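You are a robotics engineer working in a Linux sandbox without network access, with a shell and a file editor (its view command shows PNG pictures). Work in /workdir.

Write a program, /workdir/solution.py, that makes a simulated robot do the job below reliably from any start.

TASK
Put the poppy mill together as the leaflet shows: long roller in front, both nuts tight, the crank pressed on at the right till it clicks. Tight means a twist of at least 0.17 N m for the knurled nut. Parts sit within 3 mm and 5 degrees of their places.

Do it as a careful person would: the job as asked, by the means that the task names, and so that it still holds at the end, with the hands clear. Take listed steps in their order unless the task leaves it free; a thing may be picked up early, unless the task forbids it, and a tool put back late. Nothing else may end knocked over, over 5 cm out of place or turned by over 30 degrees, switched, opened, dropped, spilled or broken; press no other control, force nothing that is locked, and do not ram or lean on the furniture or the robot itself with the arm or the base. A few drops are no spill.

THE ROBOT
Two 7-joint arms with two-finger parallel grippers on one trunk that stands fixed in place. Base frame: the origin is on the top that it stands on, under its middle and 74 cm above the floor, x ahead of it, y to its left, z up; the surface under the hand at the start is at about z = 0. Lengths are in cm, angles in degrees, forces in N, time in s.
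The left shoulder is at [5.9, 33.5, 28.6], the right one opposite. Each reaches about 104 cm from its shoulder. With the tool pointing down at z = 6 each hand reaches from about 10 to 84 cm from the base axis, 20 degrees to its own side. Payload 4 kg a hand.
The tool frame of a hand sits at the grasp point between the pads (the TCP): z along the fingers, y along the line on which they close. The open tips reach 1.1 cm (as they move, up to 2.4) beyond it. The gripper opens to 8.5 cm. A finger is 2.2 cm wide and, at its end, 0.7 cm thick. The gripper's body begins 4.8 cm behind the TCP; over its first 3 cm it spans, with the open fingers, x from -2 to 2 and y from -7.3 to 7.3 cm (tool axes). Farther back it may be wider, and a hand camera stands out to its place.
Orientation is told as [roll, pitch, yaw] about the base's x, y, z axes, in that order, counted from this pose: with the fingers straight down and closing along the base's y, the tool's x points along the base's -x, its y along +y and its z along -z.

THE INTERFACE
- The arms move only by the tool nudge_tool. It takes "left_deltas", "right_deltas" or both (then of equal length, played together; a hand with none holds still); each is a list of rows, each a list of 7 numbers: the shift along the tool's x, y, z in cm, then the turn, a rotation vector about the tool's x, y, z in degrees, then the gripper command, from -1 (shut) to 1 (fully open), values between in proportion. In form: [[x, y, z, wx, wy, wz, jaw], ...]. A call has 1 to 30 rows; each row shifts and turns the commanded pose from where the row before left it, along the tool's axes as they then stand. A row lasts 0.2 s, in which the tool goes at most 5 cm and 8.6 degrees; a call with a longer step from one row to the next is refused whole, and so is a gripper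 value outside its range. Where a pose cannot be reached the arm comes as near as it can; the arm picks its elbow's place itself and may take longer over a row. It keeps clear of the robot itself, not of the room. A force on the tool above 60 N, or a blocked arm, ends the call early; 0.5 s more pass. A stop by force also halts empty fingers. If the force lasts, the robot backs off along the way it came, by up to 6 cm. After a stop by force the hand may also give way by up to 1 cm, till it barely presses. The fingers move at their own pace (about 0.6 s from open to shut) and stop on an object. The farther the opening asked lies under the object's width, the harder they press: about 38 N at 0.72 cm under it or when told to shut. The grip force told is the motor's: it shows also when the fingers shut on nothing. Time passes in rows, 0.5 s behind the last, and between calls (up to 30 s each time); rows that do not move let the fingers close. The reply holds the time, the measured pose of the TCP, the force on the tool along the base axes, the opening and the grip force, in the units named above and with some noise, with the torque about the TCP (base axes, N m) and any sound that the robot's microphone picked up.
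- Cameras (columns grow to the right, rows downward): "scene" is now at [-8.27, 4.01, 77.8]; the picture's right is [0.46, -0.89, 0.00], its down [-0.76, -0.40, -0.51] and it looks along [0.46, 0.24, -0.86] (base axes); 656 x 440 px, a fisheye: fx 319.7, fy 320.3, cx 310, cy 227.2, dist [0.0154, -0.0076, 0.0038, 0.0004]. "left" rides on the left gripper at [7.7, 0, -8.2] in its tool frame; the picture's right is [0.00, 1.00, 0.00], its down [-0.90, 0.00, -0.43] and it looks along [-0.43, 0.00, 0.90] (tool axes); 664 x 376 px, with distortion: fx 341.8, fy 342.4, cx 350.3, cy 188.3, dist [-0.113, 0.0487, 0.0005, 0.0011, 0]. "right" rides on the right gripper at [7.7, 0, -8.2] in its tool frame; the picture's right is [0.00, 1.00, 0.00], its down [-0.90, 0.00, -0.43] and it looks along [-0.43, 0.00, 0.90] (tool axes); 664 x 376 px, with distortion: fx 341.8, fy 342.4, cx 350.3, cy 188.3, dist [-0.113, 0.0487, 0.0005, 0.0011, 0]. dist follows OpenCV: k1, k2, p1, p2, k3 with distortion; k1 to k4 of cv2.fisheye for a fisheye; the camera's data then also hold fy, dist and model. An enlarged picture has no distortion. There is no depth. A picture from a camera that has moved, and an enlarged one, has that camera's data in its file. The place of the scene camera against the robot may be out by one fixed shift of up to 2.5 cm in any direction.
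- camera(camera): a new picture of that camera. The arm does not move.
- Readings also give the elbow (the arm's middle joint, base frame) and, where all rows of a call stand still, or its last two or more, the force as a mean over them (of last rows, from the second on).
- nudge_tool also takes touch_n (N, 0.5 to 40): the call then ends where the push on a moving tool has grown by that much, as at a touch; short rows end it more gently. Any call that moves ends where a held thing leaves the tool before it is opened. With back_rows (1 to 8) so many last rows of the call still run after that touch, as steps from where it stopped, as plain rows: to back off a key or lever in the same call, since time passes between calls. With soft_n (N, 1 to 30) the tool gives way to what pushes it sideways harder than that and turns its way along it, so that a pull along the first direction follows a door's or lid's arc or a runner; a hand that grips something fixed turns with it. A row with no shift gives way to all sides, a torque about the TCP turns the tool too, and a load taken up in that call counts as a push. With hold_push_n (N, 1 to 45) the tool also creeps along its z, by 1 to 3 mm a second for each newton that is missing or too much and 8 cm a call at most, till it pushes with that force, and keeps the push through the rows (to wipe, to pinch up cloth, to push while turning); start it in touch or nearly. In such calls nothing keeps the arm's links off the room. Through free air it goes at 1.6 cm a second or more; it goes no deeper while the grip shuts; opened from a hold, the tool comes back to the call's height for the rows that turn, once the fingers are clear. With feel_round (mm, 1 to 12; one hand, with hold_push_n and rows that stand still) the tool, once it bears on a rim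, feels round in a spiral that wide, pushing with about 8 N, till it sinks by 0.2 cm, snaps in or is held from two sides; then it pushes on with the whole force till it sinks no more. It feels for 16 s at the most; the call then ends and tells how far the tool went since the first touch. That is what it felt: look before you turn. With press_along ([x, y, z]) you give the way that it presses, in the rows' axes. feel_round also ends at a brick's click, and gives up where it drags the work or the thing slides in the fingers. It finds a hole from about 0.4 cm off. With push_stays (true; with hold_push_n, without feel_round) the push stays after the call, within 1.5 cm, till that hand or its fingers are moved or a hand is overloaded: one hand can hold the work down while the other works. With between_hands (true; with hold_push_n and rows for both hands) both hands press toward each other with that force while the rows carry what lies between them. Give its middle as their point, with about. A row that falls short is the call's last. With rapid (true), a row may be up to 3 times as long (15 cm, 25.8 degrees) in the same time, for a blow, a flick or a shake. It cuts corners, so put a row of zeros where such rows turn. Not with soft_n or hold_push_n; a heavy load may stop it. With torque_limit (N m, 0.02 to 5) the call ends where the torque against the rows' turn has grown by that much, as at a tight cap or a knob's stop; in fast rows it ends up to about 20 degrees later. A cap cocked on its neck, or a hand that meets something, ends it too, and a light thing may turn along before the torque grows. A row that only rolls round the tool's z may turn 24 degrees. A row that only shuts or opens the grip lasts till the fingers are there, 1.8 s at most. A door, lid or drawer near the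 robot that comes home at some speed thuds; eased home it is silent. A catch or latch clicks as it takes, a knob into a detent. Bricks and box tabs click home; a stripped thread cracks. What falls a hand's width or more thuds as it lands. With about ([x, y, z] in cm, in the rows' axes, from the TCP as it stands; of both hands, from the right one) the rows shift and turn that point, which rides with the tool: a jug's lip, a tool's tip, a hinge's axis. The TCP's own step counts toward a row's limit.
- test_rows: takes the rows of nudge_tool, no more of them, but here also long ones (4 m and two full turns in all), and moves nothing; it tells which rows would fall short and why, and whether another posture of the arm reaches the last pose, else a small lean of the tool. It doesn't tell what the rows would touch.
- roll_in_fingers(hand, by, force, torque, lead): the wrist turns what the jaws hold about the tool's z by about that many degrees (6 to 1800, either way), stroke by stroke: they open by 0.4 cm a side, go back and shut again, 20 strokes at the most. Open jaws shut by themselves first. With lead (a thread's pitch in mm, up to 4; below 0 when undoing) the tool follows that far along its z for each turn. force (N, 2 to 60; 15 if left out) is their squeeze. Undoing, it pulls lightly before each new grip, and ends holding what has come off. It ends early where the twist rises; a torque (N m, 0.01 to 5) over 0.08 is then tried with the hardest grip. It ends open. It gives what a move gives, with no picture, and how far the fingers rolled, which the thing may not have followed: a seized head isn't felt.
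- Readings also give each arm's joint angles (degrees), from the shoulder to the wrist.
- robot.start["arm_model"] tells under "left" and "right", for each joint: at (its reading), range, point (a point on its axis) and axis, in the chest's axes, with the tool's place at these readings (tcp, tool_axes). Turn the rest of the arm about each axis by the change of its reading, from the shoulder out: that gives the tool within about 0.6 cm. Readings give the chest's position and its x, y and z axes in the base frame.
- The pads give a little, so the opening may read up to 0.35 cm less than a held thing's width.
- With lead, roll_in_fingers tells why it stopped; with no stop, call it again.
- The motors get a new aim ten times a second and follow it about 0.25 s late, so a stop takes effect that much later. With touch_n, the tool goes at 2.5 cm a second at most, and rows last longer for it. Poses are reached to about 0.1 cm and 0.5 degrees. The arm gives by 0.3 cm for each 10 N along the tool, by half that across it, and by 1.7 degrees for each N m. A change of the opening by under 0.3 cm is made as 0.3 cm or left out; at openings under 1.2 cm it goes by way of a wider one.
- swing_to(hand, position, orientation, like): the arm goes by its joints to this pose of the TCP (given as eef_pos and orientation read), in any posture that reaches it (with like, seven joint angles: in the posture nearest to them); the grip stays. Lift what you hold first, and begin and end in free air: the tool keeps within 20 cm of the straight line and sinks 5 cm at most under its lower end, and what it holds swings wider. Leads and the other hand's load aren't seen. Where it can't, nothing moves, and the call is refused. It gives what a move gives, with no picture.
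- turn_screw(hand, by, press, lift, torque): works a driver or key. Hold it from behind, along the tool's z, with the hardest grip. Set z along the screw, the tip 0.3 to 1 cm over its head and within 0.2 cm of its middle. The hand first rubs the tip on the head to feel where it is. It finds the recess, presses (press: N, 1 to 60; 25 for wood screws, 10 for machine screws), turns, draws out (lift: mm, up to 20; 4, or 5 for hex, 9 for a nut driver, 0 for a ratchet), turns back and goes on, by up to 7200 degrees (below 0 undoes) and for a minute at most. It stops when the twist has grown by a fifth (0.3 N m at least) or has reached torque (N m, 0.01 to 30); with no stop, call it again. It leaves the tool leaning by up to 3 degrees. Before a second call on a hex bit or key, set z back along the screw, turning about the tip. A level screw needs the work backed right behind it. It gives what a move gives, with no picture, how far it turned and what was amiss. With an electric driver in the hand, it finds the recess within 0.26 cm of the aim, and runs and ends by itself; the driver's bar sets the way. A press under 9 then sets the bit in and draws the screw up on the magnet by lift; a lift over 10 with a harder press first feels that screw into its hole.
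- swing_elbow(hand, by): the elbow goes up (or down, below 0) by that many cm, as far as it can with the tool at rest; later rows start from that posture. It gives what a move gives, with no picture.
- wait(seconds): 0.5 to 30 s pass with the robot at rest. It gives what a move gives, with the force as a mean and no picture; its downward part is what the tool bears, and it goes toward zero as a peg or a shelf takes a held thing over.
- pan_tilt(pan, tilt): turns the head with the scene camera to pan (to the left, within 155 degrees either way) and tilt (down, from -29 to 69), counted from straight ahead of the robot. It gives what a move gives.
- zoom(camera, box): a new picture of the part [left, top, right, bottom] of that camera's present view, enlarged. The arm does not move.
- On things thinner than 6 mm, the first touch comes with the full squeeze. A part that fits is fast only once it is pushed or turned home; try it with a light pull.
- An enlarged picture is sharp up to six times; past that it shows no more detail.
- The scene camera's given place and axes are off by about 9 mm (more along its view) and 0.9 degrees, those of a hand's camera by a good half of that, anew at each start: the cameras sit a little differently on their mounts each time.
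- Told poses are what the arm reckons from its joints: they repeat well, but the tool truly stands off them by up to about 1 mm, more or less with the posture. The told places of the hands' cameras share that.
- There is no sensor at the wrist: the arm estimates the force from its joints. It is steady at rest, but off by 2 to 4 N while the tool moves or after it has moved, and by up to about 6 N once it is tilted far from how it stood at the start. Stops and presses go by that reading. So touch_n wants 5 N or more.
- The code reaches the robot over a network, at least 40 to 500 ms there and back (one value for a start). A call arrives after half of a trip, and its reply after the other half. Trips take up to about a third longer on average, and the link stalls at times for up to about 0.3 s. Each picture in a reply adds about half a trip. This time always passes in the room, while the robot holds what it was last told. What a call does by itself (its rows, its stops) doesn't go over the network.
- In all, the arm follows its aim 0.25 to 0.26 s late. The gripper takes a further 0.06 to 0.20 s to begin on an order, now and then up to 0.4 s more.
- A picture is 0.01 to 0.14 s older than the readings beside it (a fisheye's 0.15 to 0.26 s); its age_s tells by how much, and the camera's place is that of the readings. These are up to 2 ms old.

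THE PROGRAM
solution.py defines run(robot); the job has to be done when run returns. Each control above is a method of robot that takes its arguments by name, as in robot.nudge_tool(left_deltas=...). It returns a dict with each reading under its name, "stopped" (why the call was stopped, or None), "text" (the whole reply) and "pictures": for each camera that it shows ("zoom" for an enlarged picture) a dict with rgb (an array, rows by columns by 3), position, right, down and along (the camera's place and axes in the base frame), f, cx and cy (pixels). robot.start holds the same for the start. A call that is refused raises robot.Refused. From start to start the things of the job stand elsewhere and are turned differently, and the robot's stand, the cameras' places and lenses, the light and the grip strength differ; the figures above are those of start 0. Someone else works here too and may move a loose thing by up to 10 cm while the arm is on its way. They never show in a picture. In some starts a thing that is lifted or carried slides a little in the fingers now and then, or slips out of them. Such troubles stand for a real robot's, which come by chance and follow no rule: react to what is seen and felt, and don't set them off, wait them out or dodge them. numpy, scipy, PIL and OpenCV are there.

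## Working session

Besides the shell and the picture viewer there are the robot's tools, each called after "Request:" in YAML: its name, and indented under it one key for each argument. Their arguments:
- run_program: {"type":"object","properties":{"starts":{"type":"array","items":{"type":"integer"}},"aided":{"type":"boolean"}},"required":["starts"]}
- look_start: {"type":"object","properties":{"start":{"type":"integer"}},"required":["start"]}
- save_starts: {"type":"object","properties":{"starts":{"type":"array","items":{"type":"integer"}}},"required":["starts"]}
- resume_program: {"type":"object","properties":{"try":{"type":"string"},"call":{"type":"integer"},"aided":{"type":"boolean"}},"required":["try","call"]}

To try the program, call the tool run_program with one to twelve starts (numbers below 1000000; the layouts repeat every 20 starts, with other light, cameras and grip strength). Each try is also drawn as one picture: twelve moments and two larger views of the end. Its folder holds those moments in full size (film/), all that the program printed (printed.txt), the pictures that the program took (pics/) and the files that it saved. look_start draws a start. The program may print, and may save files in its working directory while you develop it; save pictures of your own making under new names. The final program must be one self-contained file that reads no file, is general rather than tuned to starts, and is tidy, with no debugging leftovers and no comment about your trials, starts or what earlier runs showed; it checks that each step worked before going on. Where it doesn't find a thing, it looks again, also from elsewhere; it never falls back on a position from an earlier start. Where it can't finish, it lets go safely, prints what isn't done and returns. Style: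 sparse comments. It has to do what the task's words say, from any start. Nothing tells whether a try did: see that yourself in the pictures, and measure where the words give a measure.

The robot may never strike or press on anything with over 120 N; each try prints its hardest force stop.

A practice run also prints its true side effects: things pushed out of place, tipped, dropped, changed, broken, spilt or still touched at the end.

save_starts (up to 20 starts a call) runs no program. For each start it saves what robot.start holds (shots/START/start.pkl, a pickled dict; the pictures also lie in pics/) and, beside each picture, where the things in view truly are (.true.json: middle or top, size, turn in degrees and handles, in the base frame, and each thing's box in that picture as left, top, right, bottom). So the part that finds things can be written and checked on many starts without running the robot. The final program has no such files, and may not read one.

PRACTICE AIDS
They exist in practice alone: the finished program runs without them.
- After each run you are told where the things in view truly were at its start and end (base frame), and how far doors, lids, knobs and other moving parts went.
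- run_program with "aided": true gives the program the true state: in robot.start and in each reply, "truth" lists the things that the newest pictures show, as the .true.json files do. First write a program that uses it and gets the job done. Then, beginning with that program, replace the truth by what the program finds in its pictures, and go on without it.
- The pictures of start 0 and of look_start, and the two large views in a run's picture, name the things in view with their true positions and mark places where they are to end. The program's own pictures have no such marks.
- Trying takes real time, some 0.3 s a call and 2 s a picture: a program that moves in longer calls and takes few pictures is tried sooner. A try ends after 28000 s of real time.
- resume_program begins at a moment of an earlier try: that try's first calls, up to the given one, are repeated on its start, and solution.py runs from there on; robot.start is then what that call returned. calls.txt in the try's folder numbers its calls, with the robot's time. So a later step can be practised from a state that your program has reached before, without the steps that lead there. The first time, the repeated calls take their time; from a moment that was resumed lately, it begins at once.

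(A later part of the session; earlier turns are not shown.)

Request:
resume_program:
  try: "028_start205"
  call: 240

```text
start 205: the program ran to its end; ended at 820 s after 42 calls; force stops 0; side effects: none; picture: runs/031_start205/film.png
truly, at the start (base frame, cm): meal scuttle middle [17.1, 17.6, 2.5], turned -153.0 degrees; long roller middle [17.1, -21.4, 2.8], turned -24.0 degrees; short roller middle [11.1, -17.2, 2.8], turned -24.0 degrees; axle keeper middle [17.2, 4.8, 1.6], turned -118.0 degrees; axle keeper middle [45.9, 31.7, 1.6], turned -124.0 degrees; seed hopper middle [51.8, 0.3, 4.3], turned -151.0 degrees; hopper cover middle [36.4, -27.4, 1.8], turned 109.0 degrees; knurled nut middle [32.4, 21.0, 0.8], turned 55.0 degrees; knurled nut middle [37.7, 20.4, 0.8], turned -114.0 degrees; mill crank middle [22.8, -36.4, 1.1], turned 0.0 degrees; roller rest middle [14.5, -18.7, 1.6], turned -114.0 degrees
truly, at the end (base frame, cm): meal scuttle middle [33.3, -4.9, 3.7], turned -90.0 degrees; long roller middle [33.0, -6.3, 9.6], turned 0.0 degrees; short roller middle [36.7, -4.9, 9.6], turned -180.0 degrees; axle keeper middle [34.8, 0.8, 11.8], turned -90.0 degrees; axle keeper middle [34.8, -10.7, 11.8], turned -90.0 degrees; seed hopper middle [51.8, 0.3, 4.3], turned -151.0 degrees; hopper cover middle [36.4, -27.4, 1.8], turned 109.0 degrees; knurled nut middle [34.8, -10.7, 14.2], turned 23.0 degrees; knurled nut middle [34.8, 0.7, 14.2], turned -141.0 degrees; mill crank middle [22.8, -36.4, 1.1], turned 0.0 degrees
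[280] END
```

```bash
cd /workdir; grep -v "travel\|match <l\|straighten" $(ls -d runs/*_start205 | tail -1)/say.txt | cut -c1-150 | head -50
```

```text
[240 0s] ==== STEP right nut
[240 0s] choose nut 2 right w 2.45 open 4.65 pick [32.23 21.1   2.79] tilt 0 roll 110 play 46 put [ 34.86 -10.61  16.74] tilt 0 roll 113 play 39 0.8s
[245 590s]   match inspect nut [0.7 1. ]
[245 590s]   inspect nut 2 [32.32 21.08  0.    0.02 -0.01  0.08] moved [0.1  0.84]
[248 594s]   feel short -0.02 err [ 0.04 -0.    0.02 -0.08 -0.2  -0.22] F [0.1, -1.4, 0.3]
[249 595s]   jaws 0.0 2.45 F [0.2, -0.7, -1.2]
[255 603s]   match sight nut [0.72 0.66]
[255 603s]   sight hold [-0.08 -0.    0.05] [-0.12 -0.51 -0.  ]
[255 603s]   anchor [-0.07  0.03 -0.02  0.   -0.01 -0.04]
[258 608s]   feel short 0.66 err [-0.04  0.   -0.66  0.09 -0.11  0.14] F [-0.6, -1.4, -0.1]
[259 608s]   match sight nut [0.72 0.66]
[259 608s]   sight hold [-0.06  0.01  0.07] [-0.13 -0.36  0.02]
[259 608s]   NUT SET [ 0.02 -0.04 -0.09] [0.1  0.48]
[261 620s]   roll 240 0.27 False None z 16.77
[262 620s]   anchor [ 0.01 -0.   -0.03  0.01  0.   -0.02]
[262 620s]   match check nut [0.53 1.  ]
[262 620s] CHECK nut 2 [  0.01  -5.7   13.89  -0.28   0.26 -30.73]
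[264 683s]   roll 720 0.27 False 720.0 z 16.54
[265 683s]   anchor [-0.02  0.01 -0.02  0.   -0.   -0.01]
[265 683s]   match check nut [0.52 1.  ]
[265 683s] CHECK nut 2 [  0.    -5.7   13.69  -0.26   0.23 -30.9 ]
[267 746s]   roll 720 0.27 False 720.0 z 16.42
[268 746s]   anchor [-0.02  0.02 -0.02  0.   -0.   -0.01]
[268 746s]   match check nut [0.52 1.  ]
[268 746s] CHECK nut 2 [  0.01  -5.71  13.5   -0.28   0.33 -30.83]
[270 780s]   roll 360 0.27 False 360.0 z 16.32
[271 780s]   anchor [ 0.    0.02 -0.02  0.    0.   -0.01]
[271 780s]   match check nut [0.52 1.  ]
[271 780s] CHECK nut 2 [  0.01  -5.71  13.4   -0.35   0.21 -30.7 ]
[274 798s]   roll 360 0.27 True None z 16.22
[275 798s]   anchor [-0.01  0.03 -0.04  0.01  0.   -0.06]
[275 798s]   match check nut [0.7 1. ]
[275 798s] CHECK nut 2 [  0.02  -5.72  13.39   0.09  -0.05 -30.94]
[278 814s]   roll 120 0.27 True None z 16.25
[279 814s]   anchor [ 0.01  0.   -0.03  0.    0.   -0.04]
[279 814s]   match check nut [0.51 1.  ]
[279 814s] CHECK nut 2 [ -0.01  -5.71  13.37  -0.29   0.28 -31.29]
[280 816s] PRINT END
[282 820s] MEM 128 CPU 3
```

```bash
cd /workdir; ls; wc -l src/*.py; cat dev/mk.sh
```

```text
dev
pics
runs
shots
solution.py
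src
start0
  178 src/a_geom.py
  207 src/b_parts.py
  298 src/c_vision.py
  294 src/d_arm.py
  381 src/e_bench.py
  332 src/f_handle.py
  217 src/g_job.py
   14 src/h_run.py
 1921 total
#!/bin/bash
# usage: mk.sh UPTO [RESUME] [extra file]
cd /workdir
(cat src/*.py dev/hooks.py; echo "UPTO, RESUME = ${1:-None}, '${2}'"; cat dev/main.py $3) > solution.py
python3 -c "import ast;ast.parse(open('solution.py').read())"
```

```bash
cd /workdir; cat src/a_geom.py src/b_parts.py
```

```text
"""Puts the poppy mill together. Lengths are in cm, angles in degrees, poses are 4 x 4 matrices."""
import collections
import contextlib
import functools
import itertools
import re

import cv2
import numpy as np
from scipy.spatial import ConvexHull, cKDTree
from scipy.spatial.transform import Rotation


# ---------------------------------------------------------------- poses

def pose(shift=(0, 0, 0), turn=(0, 0, 0)):
    T = np.eye(4)
    T[:3, :3] = cv2.Rodrigues(np.radians(np.asarray(turn, float)))[0]
    T[:3, 3] = shift
    return T


def at(x=0.0, y=0.0, z=0.0):
    return pose((x, y, z))


def rot_x(angle):
    return pose(turn=(angle, 0, 0))


def rot_y(angle):
    return pose(turn=(0, angle, 0))


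def rot_z(angle):
    return pose(turn=(0, 0, angle))


def inv(T):
    out = np.eye(4)
    out[:3, :3] = T[:3, :3].T
    out[:3, 3] = -T[:3, :3].T @ T[:3, 3]
    return out


def apply(T, points):
    return np.asarray(points, float) @ T[:3, :3].T + T[:3, 3]


def shifted(T, by):
    out = T.copy()
    out[:3, 3] += by
    return out


def turn_of(T):
    return Rotation.from_matrix(T[:3, :3]).as_rotvec(degrees=True)


def apart(A, B):
    return np.linalg.norm(A[:3, 3] - B[:3, 3]), np.linalg.norm(turn_of(inv(A) @ B))


def unit(v):
    return v / np.maximum(np.linalg.norm(v, axis=-1, keepdims=True), 1e-9)


# ---------------------------------------------------------------- meshes

def rect(x0, x1, y0, y1, z):
    return [(x0, y0, z), (x1, y0, z), (x1, y1, z), (x0, y1, z)]


def loft(rings, colour, place=np.eye(4)):
    return apply(place, np.array(rings, float)), colour


def box(xs, ys, zs, colour):
    return loft([rect(*sorted(xs), *sorted(ys), z) for z in sorted(zs)], colour)


def trunk(profile, colour):
    return loft([rect(-x, x, -y, y, z) for x, y, z in profile], colour)


def lathe(profile, colour, place=np.eye(4), n=24):
    a = np.arange(n) * 2 * np.pi / n
    grow = 2 / (1 + np.cos(np.pi / n))
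    return loft([np.c_[grow * r * np.cos(a), grow * r * np.sin(a), np.full(n, z)] for r, z in profile], colour, place)


def prism(outline, ys, colour):
    """An outline in x and z, counterclockwise, drawn out along y."""
    return loft([[(x, y, z) for x, z in outline] for y in sorted(ys, reverse=True)], colour)


class Shape:
    def __init__(self, solids):
        verts, faces, colours, base = [], [], [], 0
        for rings, colour in solids:
            k, n = rings.shape[:2]
            ids = base + np.arange(k * n).reshape(k, n)
            new = [ids[0, ::-1], ids[-1]]
            new += [np.array([ids[i, j], ids[i, (j + 1) % n], ids[i + 1, (j + 1) % n], ids[i + 1, j]])
                    for i in range(k - 1) for j in range(n)]
            verts.append(rings.reshape(-1, 3))
            faces += new
            colours += [colour] * len(new)
            base += k * n
        self.verts = V = np.vstack(verts)
        self.colours = np.array(colours)
        self.tris = np.array([(f[0], f[i], f[i + 1]) for f in faces for i in range(1, len(f) - 1)])
        self.owner = np.repeat(np.arange(len(faces)), [len(f) - 2 for f in faces])
        span = np.cross(V[self.tris[:, 1]] - V[self.tris[:, 0]], V[self.tris[:, 2]] - V[self.tris[:, 0]])
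        total = np.zeros((len(faces), 3))
        np.add.at(total, self.owner, span)
        self.normals = unit(total)
        self.offsets = np.sum(self.normals * V[[f[0] for f in faces]], 1)
        self.areas = np.sum(span * self.normals[self.owner], 1) / 2
        sides = {(f[i - 1], f[i]): k for k, f in enumerate(faces) for i in range(len(f))}
        self.edges = np.array([(a, b, k, sides[b, a]) for (a, b), k in sides.items() if a < b])
        self.sharp = np.sum(self.normals[self.edges[:, 2]] * self.normals[self.edges[:, 3]], 1) < 0.8
        self.middle = (V.min(0) + V.max(0)) / 2
        self.radius = np.linalg.norm(V - self.middle, axis=1).max()
        self.skins = {}

    def outline(self, eye, step):
        """Evenly spread spots on the edges that face the eye: vertex, vertex, share."""
        front = self.normals @ eye > self.offsets
        a, b, left, right = self.edges.T
        seen = (front[left] != front[right]) | (self.sharp & front[left])
        a, b = a[seen], b[seen]
        length = np.linalg.norm(self.verts[b] - self.verts[a], axis=1)
        ends = np.cumsum(length)
        spots = np.arange(step / 2, ends[-1], step)
        k = np.searchsorted(ends, spots)
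        return a[k], b[k], 1 - (ends[k] - spots) / length[k]

    def hides(self, eye, points, slack=0.06):
        out = np.zeros(len(points), bool)
        rays = points - eye
        reach = np.linalg.norm(rays, axis=1)
        near = np.linalg.norm(np.cross(rays, self.middle - eye), axis=1) < self.radius * reach
        front = (self.normals @ eye > self.offsets)[self.owner]
        if not near.any() or not front.any():
            return out
        rays = (rays[near] * (1 - slack / reach[near])[:, None]).astype(np.float32)
        a, b, c = (self.verts[self.tris[front, i]] - eye for i in range(3))
        sign = np.sign(self.areas[front])
        face = self.owner[front]
        hit = rays @ self.normals[face].T.astype(np.float32) < self.offsets[face] - self.normals[face] @ eye
        for p, q in ((a, b), (b, c), (c, a)):
            hit &= rays @ (np.cross(p, q) * sign[:, None]).T.astype(np.float32) < 0
        out[near] = hit @ sign > 0.5
        return out

    def skin(self, step):
        """Points spread over the surface, and the face of each."""
        if step not in self.skins:
            ends = np.cumsum(np.abs(self.areas))
            k = np.searchsorted(ends, np.arange(step ** 2 / 2, ends[-1], step ** 2))
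            k = k[self.areas[k] > 0]
            w = np.arange(len(k))[:, None] * [0.7548777, 0.5698403] % 1
            w = np.where(w.sum(1, keepdims=True) > 1, 1 - w, w)
            a, b, c = (self.verts[self.tris[k, i]] for i in range(3))
            self.skins[step] = a + (b - a) * w[:, :1] + (c - a) * w[:, 1:], self.owner[k]
        return self.skins[step]

    def corners(self):
        return self.verts[ConvexHull(self.verts).vertices]

    def cloud(self):
        step = max(0.5, self.radius / 20)
        ends = self.verts[self.edges[self.sharp, :2]]
        rims = [np.linspace(a, b, int(np.linalg.norm(b - a) / (0.6 * step)) + 1, endpoint=False) for a, b in ends]
        return np.vstack([self.skin(step)[0], self.verts] + rims)


# ---------------------------------------------------------------- the mill and its parts
# The body's frame lies on the table under its middle: x to its back, y to its left.

FLOOR, WALL_TOP, SLOT_X, AXLE_Z, STUD_Y, STUD_TOP, LEDGE_Z = 1.2, 12.17, 1.86, 9.57, 5.7, 14.05, 11.55
KEEPER_LEG, KEEPER_TOP, HOPPER_TOP, COVER_LIP, AXLE_END, CRANK_SEAT = 2.04, 3.2, 8.45, 0.79, 9.0, 7.35
KEEPER_Z, NUT_Z, SCUTTLE_X, PITCH, TIGHT = 10.2, 13.4, -0.38, 0.1, 0.27
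ALONG_Y = rot_x(-90)
Z = np.array([0.0, 0.0, 1.0])


def slotted_wall(half, foot, top, slot_x, slot_z, ys):
    outline = [(-half, foot), (half, foot), (half, top)]
    for x in (slot_x, -slot_x):
        outline += [(x + 0.65, top), (x + 0.45, top - 0.2), (x + 0.45, slot_z),
                    (x - 0.45, slot_z), (x - 0.45, top - 0.2), (x - 0.65, top)]
    return prism(outline + [(-half, top)], ys, "wood")


def body_solids():
    solids = [box((-6.8, 6.8), (-7, 7), (0, FLOOR), "wood"), box((5.6, 6.8), (-4, 4), (FLOOR, 6.5), "wood")]
    for y in (1, -1):
        solids += [slotted_wall(6.8, FLOOR, WALL_TOP, SLOT_X, AXLE_Z - 0.4, (4 * y, 7 * y)),
                   lathe([(0.3, WALL_TOP), (0.3, STUD_TOP - 0.1), (0.2, STUD_TOP)], "steel", at(y=STUD_Y * y), 12),
                   box((-1.15, 1.15), (7 * y, 9.16 * y), (0, 0.27), "steel")]
        for x in (1, -1):
            solids += [box((4.46 * x, 6.8 * x), (2.84 * y, 4 * y), (10.38, LEDGE_Z), "steel"),
                       box((6.16 * x, 6.8 * x), (2.84 * y, 4 * y), (LEDGE_Z, 12.42), "steel")]
    return solids


def roller_solids(end):
    return [lathe([(1.65, -3.9), (1.8, -3.75), (1.8, 3.75), (1.65, 3.9)], "stone", ALONG_Y, 36),
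            lathe([(0.4, 3.9), (0.4, 6.1), (0.3, 6.2)], "steel", ALONG_Y, 12),
            lathe([(0.3, -end), (0.4, 0.1 - end), (0.4, -3.9)], "steel", ALONG_Y, 12)]


def keeper_solids():
    legs = [prism([(x - 0.27, 0), (x + 0.27, 0), (x + 0.39, 0.16), (x + 0.39, KEEPER_LEG), (x - 0.39, KEEPER_LEG),
                   (x - 0.39, 0.16)], (-1.19, 1.19), "black") for x in (SLOT_X, -SLOT_X)]
    return legs + [box((-3.38, 3.38), (-1.19, 1.19), (KEEPER_LEG, KEEPER_TOP), "black"),
                   lathe([(0.35, KEEPER_LEG - 0.001), (0.35, KEEPER_TOP + 0.001)], "black", n=16)]


def tip_reach(opening):
    return np.sqrt(5.715 ** 2 - (opening / 2 - 0.59) ** 2) - 3.19


def pinches(spot, across, width, depths, cost=0.0):
    """Grips that close along one line, from all round it: tool pose in the part's frame, width, cost."""
    across = np.array(across, float)
    first = np.cross(across, [1, 0, 0] if abs(across[2]) > 0.9 else [0, 0, 1])
    out = []
    for sign, angle, (rank, depth) in itertools.product((1, -1), range(0, 360, 15), enumerate(depths)):
        z = apply(pose(turn=across * angle), unit(first))
        G = np.eye(4)
        G[:3, :3] = np.c_[np.cross(sign * across, z), sign * across, z]
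        G[:3, 3] = spot + z * (depth - tip_reach(width))
        out.append((G, width, cost + 0.6 * rank))
    return out


def round_pinches(spot, width, depths, step, cost=0.0):
    return [grip for a in np.radians(np.arange(0, 180, step))
            for grip in pinches(spot, (np.cos(a), np.sin(a), 0), width, depths, cost)]


Grips = collections.namedtuple("Grips", "poses widths costs family")


class Kind:
    """turns: how many turns about z look alike. lies: the ways it can lie on the table, the usual ones first.
    tipped: slants at which it may be let go, to drop into its usual lie."""

    def __init__(self, solids, colour, turns=1, lies=(np.eye(4),), usual=1, tipped=(), grips=(), perch=None):
        self.shape, self.colour, self.turns, self.usual, self.pinches = Shape(solids), colour, turns, usual, grips
        self.lies, self.tipped = [self.set_down(T) for T in lies], [self.set_down(T) for T in tipped]
        self.alike = [rot_z(360 * k / turns) for k in range(turns)]
        self.on_table = self.lies[:usual] + self.tipped + self.lies[usual:]
        if perch:
            self.lies = [at(z=perch)] + self.lies
            self.alike = [rot_y(angle) @ T for angle in range(0, 360, 15) for T in self.alike]

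    def set_down(self, T):
        return shifted(T, -apply(T, self.shape.middle) * [1, 1, 0] - Z * apply(T, self.shape.verts)[:, 2].min())

    def is_tipped(self, T):
        return any(np.allclose(T[2], slant[2]) for slant in self.tipped)

    def grips(self):
        """The pinches that leave room for the hand: poses, widths, costs, and a number shared by those that are alike."""
        roomy = [(G, width, cost) for G, width, cost in self.pinches
                 if box_gap(apply(inv(G), self.shape.cloud), hand_boxes(min(width + 0.5, 8.5))) > 0.05]
        poses, widths, costs = (np.array(column) for column in zip(*roomy))
        marks = np.sin((np.array(self.alike)[:, None] @ poses).reshape(-1, len(poses), 16) @ np.sqrt(np.arange(2, 18))).sum(0)
        return Grips(poses, widths, costs, np.unique(marks.round(6), return_inverse=True)[1])

    def slants(self):
        """Tilts about its middle, some 30 degrees apart, for a part that has fallen on something."""
        heights = np.linspace(1, -1, 150)
        turns, ups = 2.39996 * np.arange(150), []
        for up in np.c_[np.sqrt(1 - heights ** 2)[:, None] * np.c_[np.cos(turns), np.sin(turns)], heights]:
            if all(other @ S[:3, :3] @ up < 0.87 for other in ups for S in self.alike):
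                ups.append(up)
        return [pose(turn=Rotation.align_vectors(Z, up)[0].as_rotvec(degrees=True)) @ at(*-self.shape.middle) for up in ups]


UP, OVER, SIDE, END = np.eye(4), rot_x(180), rot_x(90), rot_y(90)
ROLLER_GRIPS = [(ALONG_Y @ G, width, cost) for G, width, cost in round_pinches((0, 0, 0), 3.6, (0.9, 0.6), 15)]
KINDS = {
    "body": Kind(body_solids(), "wood"),
    "leaflet": Kind([prism([(-9.65, 0), (-9.3, 0), (4.2, 26.35), (3.85, 26.5)], (-21, 21), "paper"),
                     box((-9.2, 9.65), (-21, 21), (0, 0.3), "paper")], "paper"),
    "rest": Kind([box((-6.2, 6.2), (-5.6, 5.6), (0, 0.45), "wood")]
                 + [slotted_wall(6.2, 0.45, 3.15, 3.6, 2.38, (4.2 * y, 5.6 * y)) for y in (1, -1)], "wood", 2),
    "scuttle": Kind(
        [trunk([(5.94, 3.78, 0), (5.94, 3.78, 4.9), (5.52, 3.41, 4.9), (5.52, 3.41, 0.42)], "walnut"),
         lathe([(0.56, 0), (0.56, 0.76), (0.95, 1.14), (0.95, 2.08), (0.77, 2.21)], "brass",
               at(-5.94, 0, 2.77) @ rot_y(-90), 16)],
        "walnut", 1, (UP, SIDE, rot_x(-90), OVER, END),
        grips=pinches((-5.77, 0, 4.4), (1, 0, 0), 0.45, (0.45,)) + pinches((0, 0, 3.2), (0, 1, 0), 7.7, (0.9,), 0.5)
        + pinches((5.77, 0, 3.7), (1, 0, 0), 0.45, (0.8,), 1)
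        + [g for y in (1, -1) for g in pinches((-0.5, 3.62 * y, 3.7), (0, 1, 0), 0.45, (0.8,), 1)
           + pinches((0, 3.5 * y, 2.45), (0, 0, 1), 4.9, (1.2,), 1)]),
    "long roller": Kind(roller_solids(AXLE_END), "stone", 1, grips=ROLLER_GRIPS, perch=2.78),
    "short roller": Kind(roller_solids(6.2), "stone", 2, grips=ROLLER_GRIPS, perch=2.78),
    "keeper": Kind(keeper_solids(), "black", 2, (UP, rot_y(60.5), SIDE, END, OVER),
                   grips=pinches((0, 0, 2.7), (0, 1, 0), 2.4, (0.5, 0.3))
                   + pinches((0, 0, 2.7), (1, 0, 0), 6.8, (0.5, 0.3), 1.5) + pinches((0, 0, 0.8), (1, 0, 0), 4.5, (0.5,), 1.5)
                   + [g for x in (1, -1) for z in (1.1, 2.4) for g in pinches((SLOT_X * x, 0, z), (0, 1, 0), 2.4, (0.6,), 1.5)]),
    "nut": Kind([lathe([(0.33, 0.6), (0.33, 0), (0.8, 0), (0.8, 0.505), (1.255, 0.505), (1.255, 1.6), (0.33, 1.6), (0.33, 0.61)],
                       "brass")],
                "brass", 24, (UP, SIDE, OVER),
                grips=round_pinches((0, 0, 1), 2.45, (0.7, 0.45), 15)
                + [g for z in (0.6, 1.25) for g in round_pinches((0, 0, z), 2.45, (0.45,), 15, 1)]),
    "crank": Kind(
        [lathe([(0.42, 1.5), (0.42, 0), (1.08, 0), (1.08, 2.05), (0.93, 2.19)], "red"),
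         box((0.89, 7.56), (-0.76, 0.76), (0.02, 0.54), "red"),
         lathe([(0.58, 0.54), (0.99, 1.51), (0.99, 5.53), (0.68, 5.79)], "wood", at(6.69))],
        "red", 1, (rot_x(89), rot_x(-89), UP), 3,
        grips=pinches((0, 0, 1.8), (1, 0, 0), 2.2, (0.85, 0.6)) + pinches((0, 0, 1.3), (1, 0, 0), 2.2, (0.6,))
        + pinches((0, 0, 1.3), (0, 1, 0), 2.2, (0.9, 0.6)) + pinches((0, 0, 1.8), (0, 1, 0), 2.2, (0.85,), 0.3)
        + pinches((3.5, 0, 0.28), (0, 0, 1), 0.52, (0.6, 0.3), 1)),
    "hopper": Kind(
        [trunk([(5.94, 3.88, 0), (5.94, 3.88, 0.38)], "steel"),
         trunk([(1.56, 3.88, 0.38), (5.59, 3.88, 7.28), (5.59, 3.88, HOPPER_TOP), (5.29, 3.58, HOPPER_TOP),
                (5.29, 3.58, 7.25), (1.27, 3.56, 0.4)], "steel")],
        "steel", 2, (UP, rot_y(87.6), SIDE, OVER),
        grips=pinches((0, 0, 7.2), (0, 1, 0), 7.8, (1.1,))
        + [g for y in (1, -1) for g in pinches((0, 3.73 * y, 7.2), (0, 1, 0), 0.3, (0.9,), 1)]
        + [g for x, z in ((0, 1.8), (3, 6.5), (-3, 6.5)) for g in pinches((x, 0, z), (0, 1, 0), 7.8, (1.1,), 1)]
        + [g for x in (1, -1) for y in (1, -1) for g in pinches((4.6 * x, 2.5 * y, 0.19), (0, 0, 1), 0.38, (0.8,), 1.5)]),
    "cover": Kind(
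        [trunk([(5.15, 3.45, 0), (5.15, 3.45, COVER_LIP)], "wood"), trunk([(5.8, 4.1, COVER_LIP), (5.8, 4.1, 1.23)], "wood"),
         lathe([(0.81, 1.23), (1.09, 1.94), (1.09, 3.15), (0.8, 3.47)], "wood")],
        "wood", 2, (UP, rot_x(146), rot_y(156)), tipped=(rot_x(35), rot_y(28)),
        grips=round_pinches((0, 0, 2.55), 2.2, (1.0, 0.7), 15) + pinches((0, 0, 0.3), (0, 1, 0), 6.9, (0.35,), 2)
        + [g for x, y in ((0, 2.8), (0, -2.8), (4.4, 0), (-4.4, 0)) for g in pinches((x, y, 0.61), (0, 0, 1), 1.23, (0.7,), 2)]),
}
AXLE_STUB = Shape([lathe([(0.3, -AXLE_END), (0.4, 0.1 - AXLE_END), (0.4, -6.6)], "steel", ALONG_Y, 12)])
PARTS = {name: KINDS[name.rstrip(" 12")] for name in (
    "body", "leaflet", "scuttle", "crank", "long roller", "short roller", "rest", "cover", "hopper", "nut 1", "nut 2",
    "keeper 1", "keeper 2")}


# ---------------------------------------------------------------- the robot's shape

UPPER_ARM, FOREARM, WRIST = 42.08, 31.43, 30.95
POST = [lathe([(4.7, 0), (4.7, 4.6)], "black"), box((-3.5, 3.5), (-3.5, 3.5), (4.6, 9), "black"),
        box((-9, 7.6), (-2.9, 2.9), (9, 10.9), "black"),
        loft([rect(-2.8, 1.2, -2, 2, 10.9), rect(-12, -8, -2, 2, 45)], "black")]
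UPPER_ARM_SHAPE = Shape([lathe([(7, 0), (6.5, UPPER_ARM + 5)], "paper", n=12)])
FOREARM_SHAPE = Shape([lathe([(6, 0), (5, FOREARM + 4)], "paper", n=12)])


def column(x, y):
    return [lathe([(5.2, 0), (5.2, 20), (6.5, 24), (6.5, 35)], "paper", at(x, y)),
            box((x - 7.5, x), (y - 3.8, y + 3.8), (0, 14), "paper")]


def pad_shapes(opening):
    """The pads, and a sleeve over the part of them that the knuckles may hide."""
    tip, y = tip_reach(opening), opening / 2
    outline = [(-1.1, tip - 3.74), (1.1, tip - 3.74), (1.1, tip - 0.44), (0.97, tip - 0.13), (0.66, tip),
               (-0.66, tip), (-0.97, tip - 0.13), (-1.1, tip - 0.44)]
    pads = [prism(outline, (s * (y + a), s * (y + b)), "black") for s in (1, -1) for a, b in ((0, 0.153), (0.153, 0.667))]
    sleeves = [box((-1.3, 1.05), (s * (y - 0.1), s * (y + 0.8)), (tip - 4, tip - 2.5), "black") for s in (1, -1)]
    return Shape(pads), Shape(sleeves)


def hand_boxes(opening):
    """Rows of x, y and z limits in the tool's frame, for the half with y above 0; the finger comes first."""
    tip, y = tip_reach(opening), opening / 2
    return np.array([
        (-0.8, 0.8, y, y + 0.7, tip - 0.3, tip), (-1.1, 1.1, y, y + 0.7, tip - 3.75, tip - 0.25),
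        (-0.75, 0.75, y + 0.7, y + 1.35, tip - 3.4, tip - 0.6), (-1.4, 1.4, y + 0.2, y + 1.5, tip - 5.2, tip - 3.3),
        (-1.4, 1.4, y + 1.5, y + 3.2, tip - 5.4, tip - 3.8), (-2, 2, 0.3, max(y + 3.2, 5.3), -6, tip - 5.2),
        (-2, 2, 0, 7.3, -8.5, -4.8), (-3.8, 3.8, 0, 3.8, -22, -8.5), (-6.1, -3.7, 0, 1.9, -11.6, -7.4),
        (3.7, 9.8, 0, 1.5, -12.5, -7.6), (3.7, 8.2, 0, 4.7, -16.6, -13.4), (-4.5, 4.5, 0, 4.5, -34, -22)])


@functools.lru_cache(64)
def hand_shape(opening, boxes=None):
    return Shape([box(b[0:2], s * b[2:4], b[4:6], "black") for b in hand_boxes(opening)[:boxes] for s in (1, -1)])
```

```bash
cd /workdir; cat src/c_vision.py
```

```text
# ---------------------------------------------------------------- pictures

# Brightness, redness and blueness against the table's, as logarithms: least and most.
COLOURS = {
    "table": ((-0.9, 0.6), (-0.12, 0.14), (-0.08, 0.07)),
    "wood": ((-0.9, 0.7), (0.42, 0.78), (-0.5, -0.17)),
    "walnut": ((-1.9, 0.1), (0.37, 0.85), (-0.43, -0.03)),
    "brass": ((-1.2, 0.6), (0.15, 0.8), (-1.3, -0.42)),
    "black": ((-1.8, -0.05), (0.11, 0.47), (-0.12, 0.1)),
    "red": ((-1.3, 0.3), (0.8, 1.7), (-0.18, 0.05)),
    "stone": ((-0.7, 0.7), (0.27, 0.54), (-0.2, 0.03)),
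    "paper": ((-0.3, 1.0), (0.23, 0.5), (-0.2, 0.03)),
    "steel": ((-1.5, 0.9), (0.0, 0.55), (-0.24, 0.05)),
    "glare": ((0.55, 2.0), (0.15, 0.6), (-1.3, 0.03)),
}
SHINY = ("brass", "steel")
ON_TABLE = (1, 1, 0.05, 0.01, 0.01, 8)
Match = collections.namedtuple("Match", "score share spots")


class Guess:
    """A pose, and by how much it may be off along and about its parent's axes."""

    def __init__(self, T, spread):
        self.T, self.prior, self.spread = T.copy(), T.copy(), np.array(spread, float)

    def offset(self):
        return np.r_[self.T[:3, 3] - self.prior[:3, 3], turn_of(self.T @ inv(self.prior))]

    def move(self, step):
        self.T = pose(self.T[:3, 3] + step[:3], step[3:]) @ at(*-self.T[:3, 3]) @ self.T


class Camera:
    def __init__(self, name, spread):
        self.name, self.fix, self.table = name, Guess(np.eye(4), spread), None


def told_pose(picture):
    T = at(*picture["position"])
    T[:3, :3] = Rotation.from_matrix(np.array([picture[k] for k in ("right", "down", "along")]).T).as_matrix()
    return T


def lookup(image, uv):
    uv = np.ascontiguousarray(uv, np.float32)
    return cv2.remap(image, uv, None, cv2.INTER_LINEAR, borderMode=cv2.BORDER_REPLICATE).astype(np.float32)


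class View:
    def __init__(self, picture, camera, tool=None):
        self.rgb, self.camera, self.tool, self.told = picture["rgb"], camera, tool, told_pose(picture)
        self.f, self.centre = picture["f"], np.array([picture["cx"], picture["cy"]])
        self.values, self.maps = (self.rgb.astype(np.uint16) + 12) * 200, {}
        sparse = np.log(self.values[::5, ::5]).reshape(-1, 3)
        green = (sparse[:, 1] > sparse[:, 0] + 0.14) & (sparse[:, 2] > sparse[:, 0] + 0.05)
        if green.mean() > 0.2 or camera.table is None:
            camera.table = np.median(sparse[green] if green.any() else sparse, axis=0)
        self.table = camera.table

    @property
    def T(self):
        return self.told @ self.camera.fix.T

    def pixels(self, q):
        return q[..., :2] / np.maximum(q[..., 2:], 0.1) * self.f + self.centre

    def project(self, points):
        return self.pixels(apply(inv(self.T), points))

    def holds(self, uv):
        return np.all((uv > 4) & (uv < np.array(self.rgb.shape[1::-1]) - 5), axis=-1)

    def smooth(self, sigma):
        if ("smooth", sigma) not in self.maps:
            self.maps["smooth", sigma] = cv2.GaussianBlur(self.values, (0, 0), sigma)
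        return self.maps["smooth", sigma]

    def noise(self):
        rows = self.smooth(0.75)[::3].astype(np.float32)
        return np.median(np.linalg.norm(rows[:, 2::3] - rows[:, :-2:3], axis=2)) / 2.2

    def logs(self):
        return (np.log(plane) - level for plane, level in zip(cv2.split(self.smooth(1.2)), self.table))

    def chance(self, colour):
        """How well each pixel goes with a colour, from 0 to 255."""
        if colour not in self.maps:
            r, g, b = self.logs()
            off = sum((np.maximum(np.maximum(low - t, t - high), 0) / soft) ** 2
                      for t, (low, high), soft in zip(((r + g + b) / 3, r - g, b - g), COLOURS[colour], (0.2, 0.05, 0.04)))
            self.maps[colour] = (255.5 * np.exp(-off / 2)).astype(np.uint8)
            if colour in SHINY:
                self.maps[colour] = np.maximum(self.maps[colour], self.chance("glare") // 5 * 4)
        return self.maps[colour]

    def grain(self, sigma):
        """Cosine and sine of twice the edges' normal, spread out by sigma pixels."""
        if "grain" not in self.maps:
            xx = yy = xy = 0
            for plane in self.logs():
                x, y = (cv2.Sobel(plane, cv2.CV_32F, *d, scale=1 / 8) for d in ((1, 0), (0, 1)))
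                xx, yy, xy = xx + x * x, yy + y * y, xy + x * y
            self.maps["grain"] = np.dstack([xx - yy, 2 * xy]) / (xx + yy + 0.03 ** 2)[..., None]
        spread = cv2.GaussianBlur(self.maps["grain"], (0, 0), sigma)
        spread /= np.maximum(np.hypot(spread[..., 0], spread[..., 1]), min(1, 1.5 / sigma))[..., None]
        return spread

    def sees(self, points, others):
        eye = self.T[:3, 3]
        seen = self.holds(self.project(points))
        for shape, T in others:
            if seen.any():
                seen[seen] = ~shape.hides(apply(inv(T), eye), apply(inv(T), points[seen]))
        return seen

    def edge_spots(self, shape, T, others, step):
        """Spots on the part's edges that are in sight and the edges' ways there, in its own frame."""
        a, b, share = shape.outline(apply(inv(T), self.T[:3, 3]), step)
        span = shape.verts[b] - shape.verts[a]
        spots = shape.verts[a] + span * share[:, None]
        seen = self.sees(apply(T, spots), [(shape, T)] + others)
        return spots[seen], unit(span[seen])

    def skin_spots(self, shape, T, others, step):
        spots, faces = shape.skin(step)
        seen = self.sees(apply(T, spots), [(shape, T)] + others)
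        rays = unit(apply(inv(T), self.T[:3, 3]) - spots[seen])
        weight = np.maximum(np.sum(rays * shape.normals[faces[seen]], 1), 1e-3)
        return spots[seen], shape.colours[faces[seen]], weight

    def normals(self, M, spots, ways):
        q = apply(M, spots)
        uv = self.pixels(q)
        along = unit(self.pixels(apply(M, spots + 0.01 * ways)) - uv)
        return q, uv, along[:, ::-1] * [1, -1]

    def edges_near(self, uv, normal, sigma):
        """How far along each normal the picture's edges lie, and how strong they are."""
        step = max(0.5, sigma / 4)
        offsets = np.arange(-np.ceil(3 * sigma / step) - 2, np.ceil(3 * sigma / step) + 3) * step
        blur = max(0.75, round(sigma / 2.5) / 2)
        lines = uv[:, None] + offsets[:, None] * normal[:, None]
        along = normal[:, None, ::-1] * [2, -2]
        profile = sum(lookup(self.smooth(blur), lines + k * along) for k in (-1, 0, 1))
        profile /= profile.mean(1, keepdims=True)
        slope = np.linalg.norm(profile[:, 2:] - profile[:, :-2], axis=2) / (2 * step) * max(1, blur)
        left, mid, right = slope[:, :-2], slope[:, 1:-1], slope[:, 2:]
        peak = (mid > left) & (mid >= right)
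        where = offsets[2:-2] + step * peak * 0.5 * (left - right) / np.minimum(left - 2 * mid + right, -1e-9)
        return where, peak * mid


def adjust(terms, free, widths):
    """Moves the free guesses till the models' edges lie on the pictures'.
    A term is a view, a shape, its guess, whether the hand holds it, and what may hide it."""
    slot = {id(guess): np.arange(6 * k, 6 * k + 6) for k, guess in enumerate(free)}
    firm = np.concatenate([guess.spread ** -2.0 for guess in free])
    for width in widths:
        spots = [view.edge_spots(shape, (view.tool if held else np.eye(4)) @ guess.T, others, shape.radius / 25)
                 for view, shape, guess, held, others in terms]
        for _ in range(3):
            H, g = np.diag(firm), -firm * np.concatenate([guess.offset() for guess in free])
            for (view, _, guess, held, _), (P, ways) in zip(terms, spots):
                if len(P) < 8:
                    continue
                parent = inv(view.T) @ (view.tool if held else np.eye(4))
                q, uv, normal = view.normals(parent @ guess.T, P, ways)
                sigma = max(1.2, width * view.f / np.median(q[:, 2]))
                where, slope = view.edges_near(uv, normal, sigma)
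                pull = slope ** 2.5 / (slope ** 2 + 0.05 ** 2) * np.exp(-0.5 * (where / sigma) ** 2)
                total = pull.sum(1)
                miss = (pull * where).sum(1) / (total + 1e-9)
                weight = total / (total + 0.1) / (2 * sigma) ** 2
                G = np.c_[normal, -np.sum(normal * q[:, :2], 1) / q[:, 2]] * view.f / q[:, 2:]
                Gp = G @ parent[:3, :3]
                blocks = [(guess, np.c_[Gp, np.radians(np.cross(P @ guess.T[:3, :3].T, Gp))]),
                          (view.camera.fix, -np.c_[G, np.radians(np.cross(q, G))])]
                blocks = [(slot[id(owner)], J) for owner, J in blocks if id(owner) in slot]
                k, J = np.concatenate([b[0] for b in blocks]), np.hstack([b[1] for b in blocks])
                H[np.ix_(k, k)] += J.T @ (J * weight[:, None])
                g[k] += J.T @ (weight * miss)
            step = 1.4 * np.linalg.solve(H, g)
            for guess in free:
                guess.move(step[slot[id(guess)]])


def match(view, shape, T, others):
    """How well the picture shows the shape there, from 0 to 1, and how much of it is in sight."""
    P, ways = view.edge_spots(shape, T, others, shape.radius / 25)
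    spots, colours, weight = view.skin_spots(shape, T, others, shape.radius / 12)
    if len(P) < 12 or len(spots) < 6:
        return Match(0.0, 0.0, 0)
    q, uv, normal = view.normals(inv(view.T) @ T, P, ways)
    sigma = max(1.2, 0.006 * shape.radius * view.f / np.median(q[:, 2]))
    where, slope = view.edges_near(uv, normal, sigma)
    faint = np.hypot(0.015, 2 * view.noise / lookup(view.smooth(3), uv[:, None]).mean(2))
    rarity = np.sum(normal @ np.linalg.inv(normal.T @ normal / len(P) + 0.03 * np.eye(2)) * normal, 1)
    edges = np.average(np.max(slope ** 2 / (slope ** 2 + faint ** 2) * np.exp(-0.5 * (where / sigma) ** 2), 1), weights=rarity)
    uv = view.project(apply(T, spots))[None]
    tint = sum(np.sum((weight * lookup(view.chance(c), uv)[0])[colours == c]) for c in set(colours)) / weight.sum() / 255
    whole = len(shape.outline(apply(inv(T), view.T[:3, 3]), shape.radius / 25)[0])
    bare = max(len(view.edge_spots(shape, T, [], shape.radius / 25)[0]), 0.4 * whole)
    return Match(float(edges * tint), len(P) / bare, len(P))


def cover_mask(view, others):
    mask = np.zeros(view.rgb.shape[:2], np.uint8)
    for shape, T in others:
        q = apply(inv(view.T) @ T, shape.verts)
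        for tri in view.pixels(q)[shape.tris[(q[shape.tris, 2] > 1).all(1)]]:
            cv2.fillConvexPoly(mask, np.round(tri).astype(np.int32), 1)
    return cv2.dilate(mask, np.ones((5, 5), np.uint8)) > 0


def search(view, kind, lies, area, others, most=7, turn=10):
    """Likely poses of a part that lies on the table; area tells for points whether it may be there."""
    shape, C = kind.shape, view.T
    step = np.clip(shape.radius / 10, 0.35, 1.5)
    grid = np.stack(np.meshgrid(np.arange(-10, 100, step), np.arange(-75, 75, step), [0.0]), -1).reshape(-1, 3)
    grid = grid[area(grid)]
    middle = grid + [0, 0, apply(lies[0], shape.middle)[2]]
    uv = view.project(middle)
    inside = view.holds(uv)
    if not inside.any():
        return []
    grid, uv = grid[inside], uv[inside].astype(int)
    distance = np.median(apply(inv(C), middle[inside])[:, 2])
    scale, free = view.f / distance, ~cover_mask(view, others)
    tints = {c: view.chance(c) * free for c in set(shape.colours)}
    if "steel" in tints:
        tints["steel"] = np.minimum(tints["steel"], 255 - view.chance("table"))
    side = int(shape.radius * scale) | 1
    grid = grid[cv2.blur(tints[kind.colour], (side, side))[uv[:, 1], uv[:, 0]] > 18]
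    grain = view.grain(0.6 * step * scale)
    grain[~free] = 0
    for tint in tints.values():
        tint[~free] = 75
    tiles = np.floor(grid[:, :2] / (distance / 4)) @ [1, 1000]
    found = []
    for tile in np.unique(tiles):
        spots = grid[tiles == tile]
        centre = spots[np.argmin(np.linalg.norm(spots - spots.mean(0), axis=1))]
        moves = ((spots - centre) @ C[:3, :3])[:, None].astype(np.float32)
        for lie in lies:
            turns = kind.turns if abs(lie[2, 2]) > 0.99 else 1
            for yaw in np.arange(0, 360 / turns, turn if turns < 10 else 360):
                T = at(*centre) @ rot_z(yaw) @ lie
                P, ways = view.edge_spots(shape, T, [], shape.radius / 6)
                S, colours, weight = view.skin_spots(shape, T, [], shape.radius / 6)
                if len(P) < 8 or len(S) < 4:
                    continue
                q, _, normal = view.normals(inv(C) @ T, P, ways)
                double = np.c_[normal[:, 0] ** 2 - normal[:, 1] ** 2, 2 * normal[:, 0] * normal[:, 1]]
                score = lookup(grain, view.pixels(q + moves)).reshape(len(spots), -1) @ double.ravel() / len(P)
                for c in set(colours):
                    mine = colours == c
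                    q = apply(inv(C) @ T, S[mine])
                    score += 0.6 / 255 * lookup(tints[c], view.pixels(q + moves)) @ weight[mine] / weight.sum()
                for _ in range(2):
                    k = np.argmax(score)
                    found.append((score[k], shifted(T, spots[k] - centre)))
                    score[np.linalg.norm(spots - spots[k], axis=1) < shape.radius] = -1
    best = []
    for score, T in sorted(found, key=lambda f: -f[0])[:200]:
        if len(best) < most and all(d > 3 * step or a > 25 for d, a in (apart(T, other) for other in best)):
            best.append(T)
    return best


def settle(looks, shape, T, spread, wide=1.0):
    """Fits a shape to some views, each with what hides things in it: weight of evidence, score, share seen, pose."""
    guess = Guess(T, spread)
    widths = np.clip(shape.radius / 10, 0.35, 1.5) * np.array([0.9 * wide, 0.5 * wide, 0.3, 0.15])
    adjust([(view, shape, guess, False, others) for view, others in looks], [guess], widths)
    score, share, spots = np.array([match(view, shape, guess.T, others) for view, others in looks]).T
    return (score - 0.33) @ spots, score @ share / (share.sum() + 1e-9), share.mean(), guess.T


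def find(view, kind, lies, area, others, spread=ON_TABLE):
    """The best match of a part on the table: score, pose."""
    fits = [settle([(view, others)], kind.shape, T, spread) for T in search(view, kind, lies, area, others)]
    return max([(score * min(1, share / 0.6), T) for _, score, share, T in fits], key=lambda f: f[0], default=(0.0, None))


def mosaic(raw, zooms, f=800.0, size=(1640, 1180), centre=(820, 640)):
    """One picture without distortion from the fisheye's and its enlarged parts."""
    lens = np.array([[raw["f"], 0, raw["cx"]], [0, raw["fy"], raw["cy"]], [0, 0, 1]])
    flat = np.array([[f, 0, centre[0]], [0, f, centre[1]], [0, 0, 1]])
    rgb = cv2.fisheye.undistortImage(raw["rgb"], lens, np.array(raw["dist"]), Knew=flat, new_size=size)
    for zoom in zooms:
        k = f / zoom["f"]
        warp = np.array([[k, 0, centre[0] - k * zoom["cx"]], [0, k, centre[1] - k * zoom["cy"]]])
        cv2.warpAffine(zoom["rgb"], warp, size, rgb, cv2.INTER_LINEAR, cv2.BORDER_TRANSPARENT)
    return {**raw, "rgb": rgb, "f": f, "cx": centre[0], "cy": centre[1]}
```

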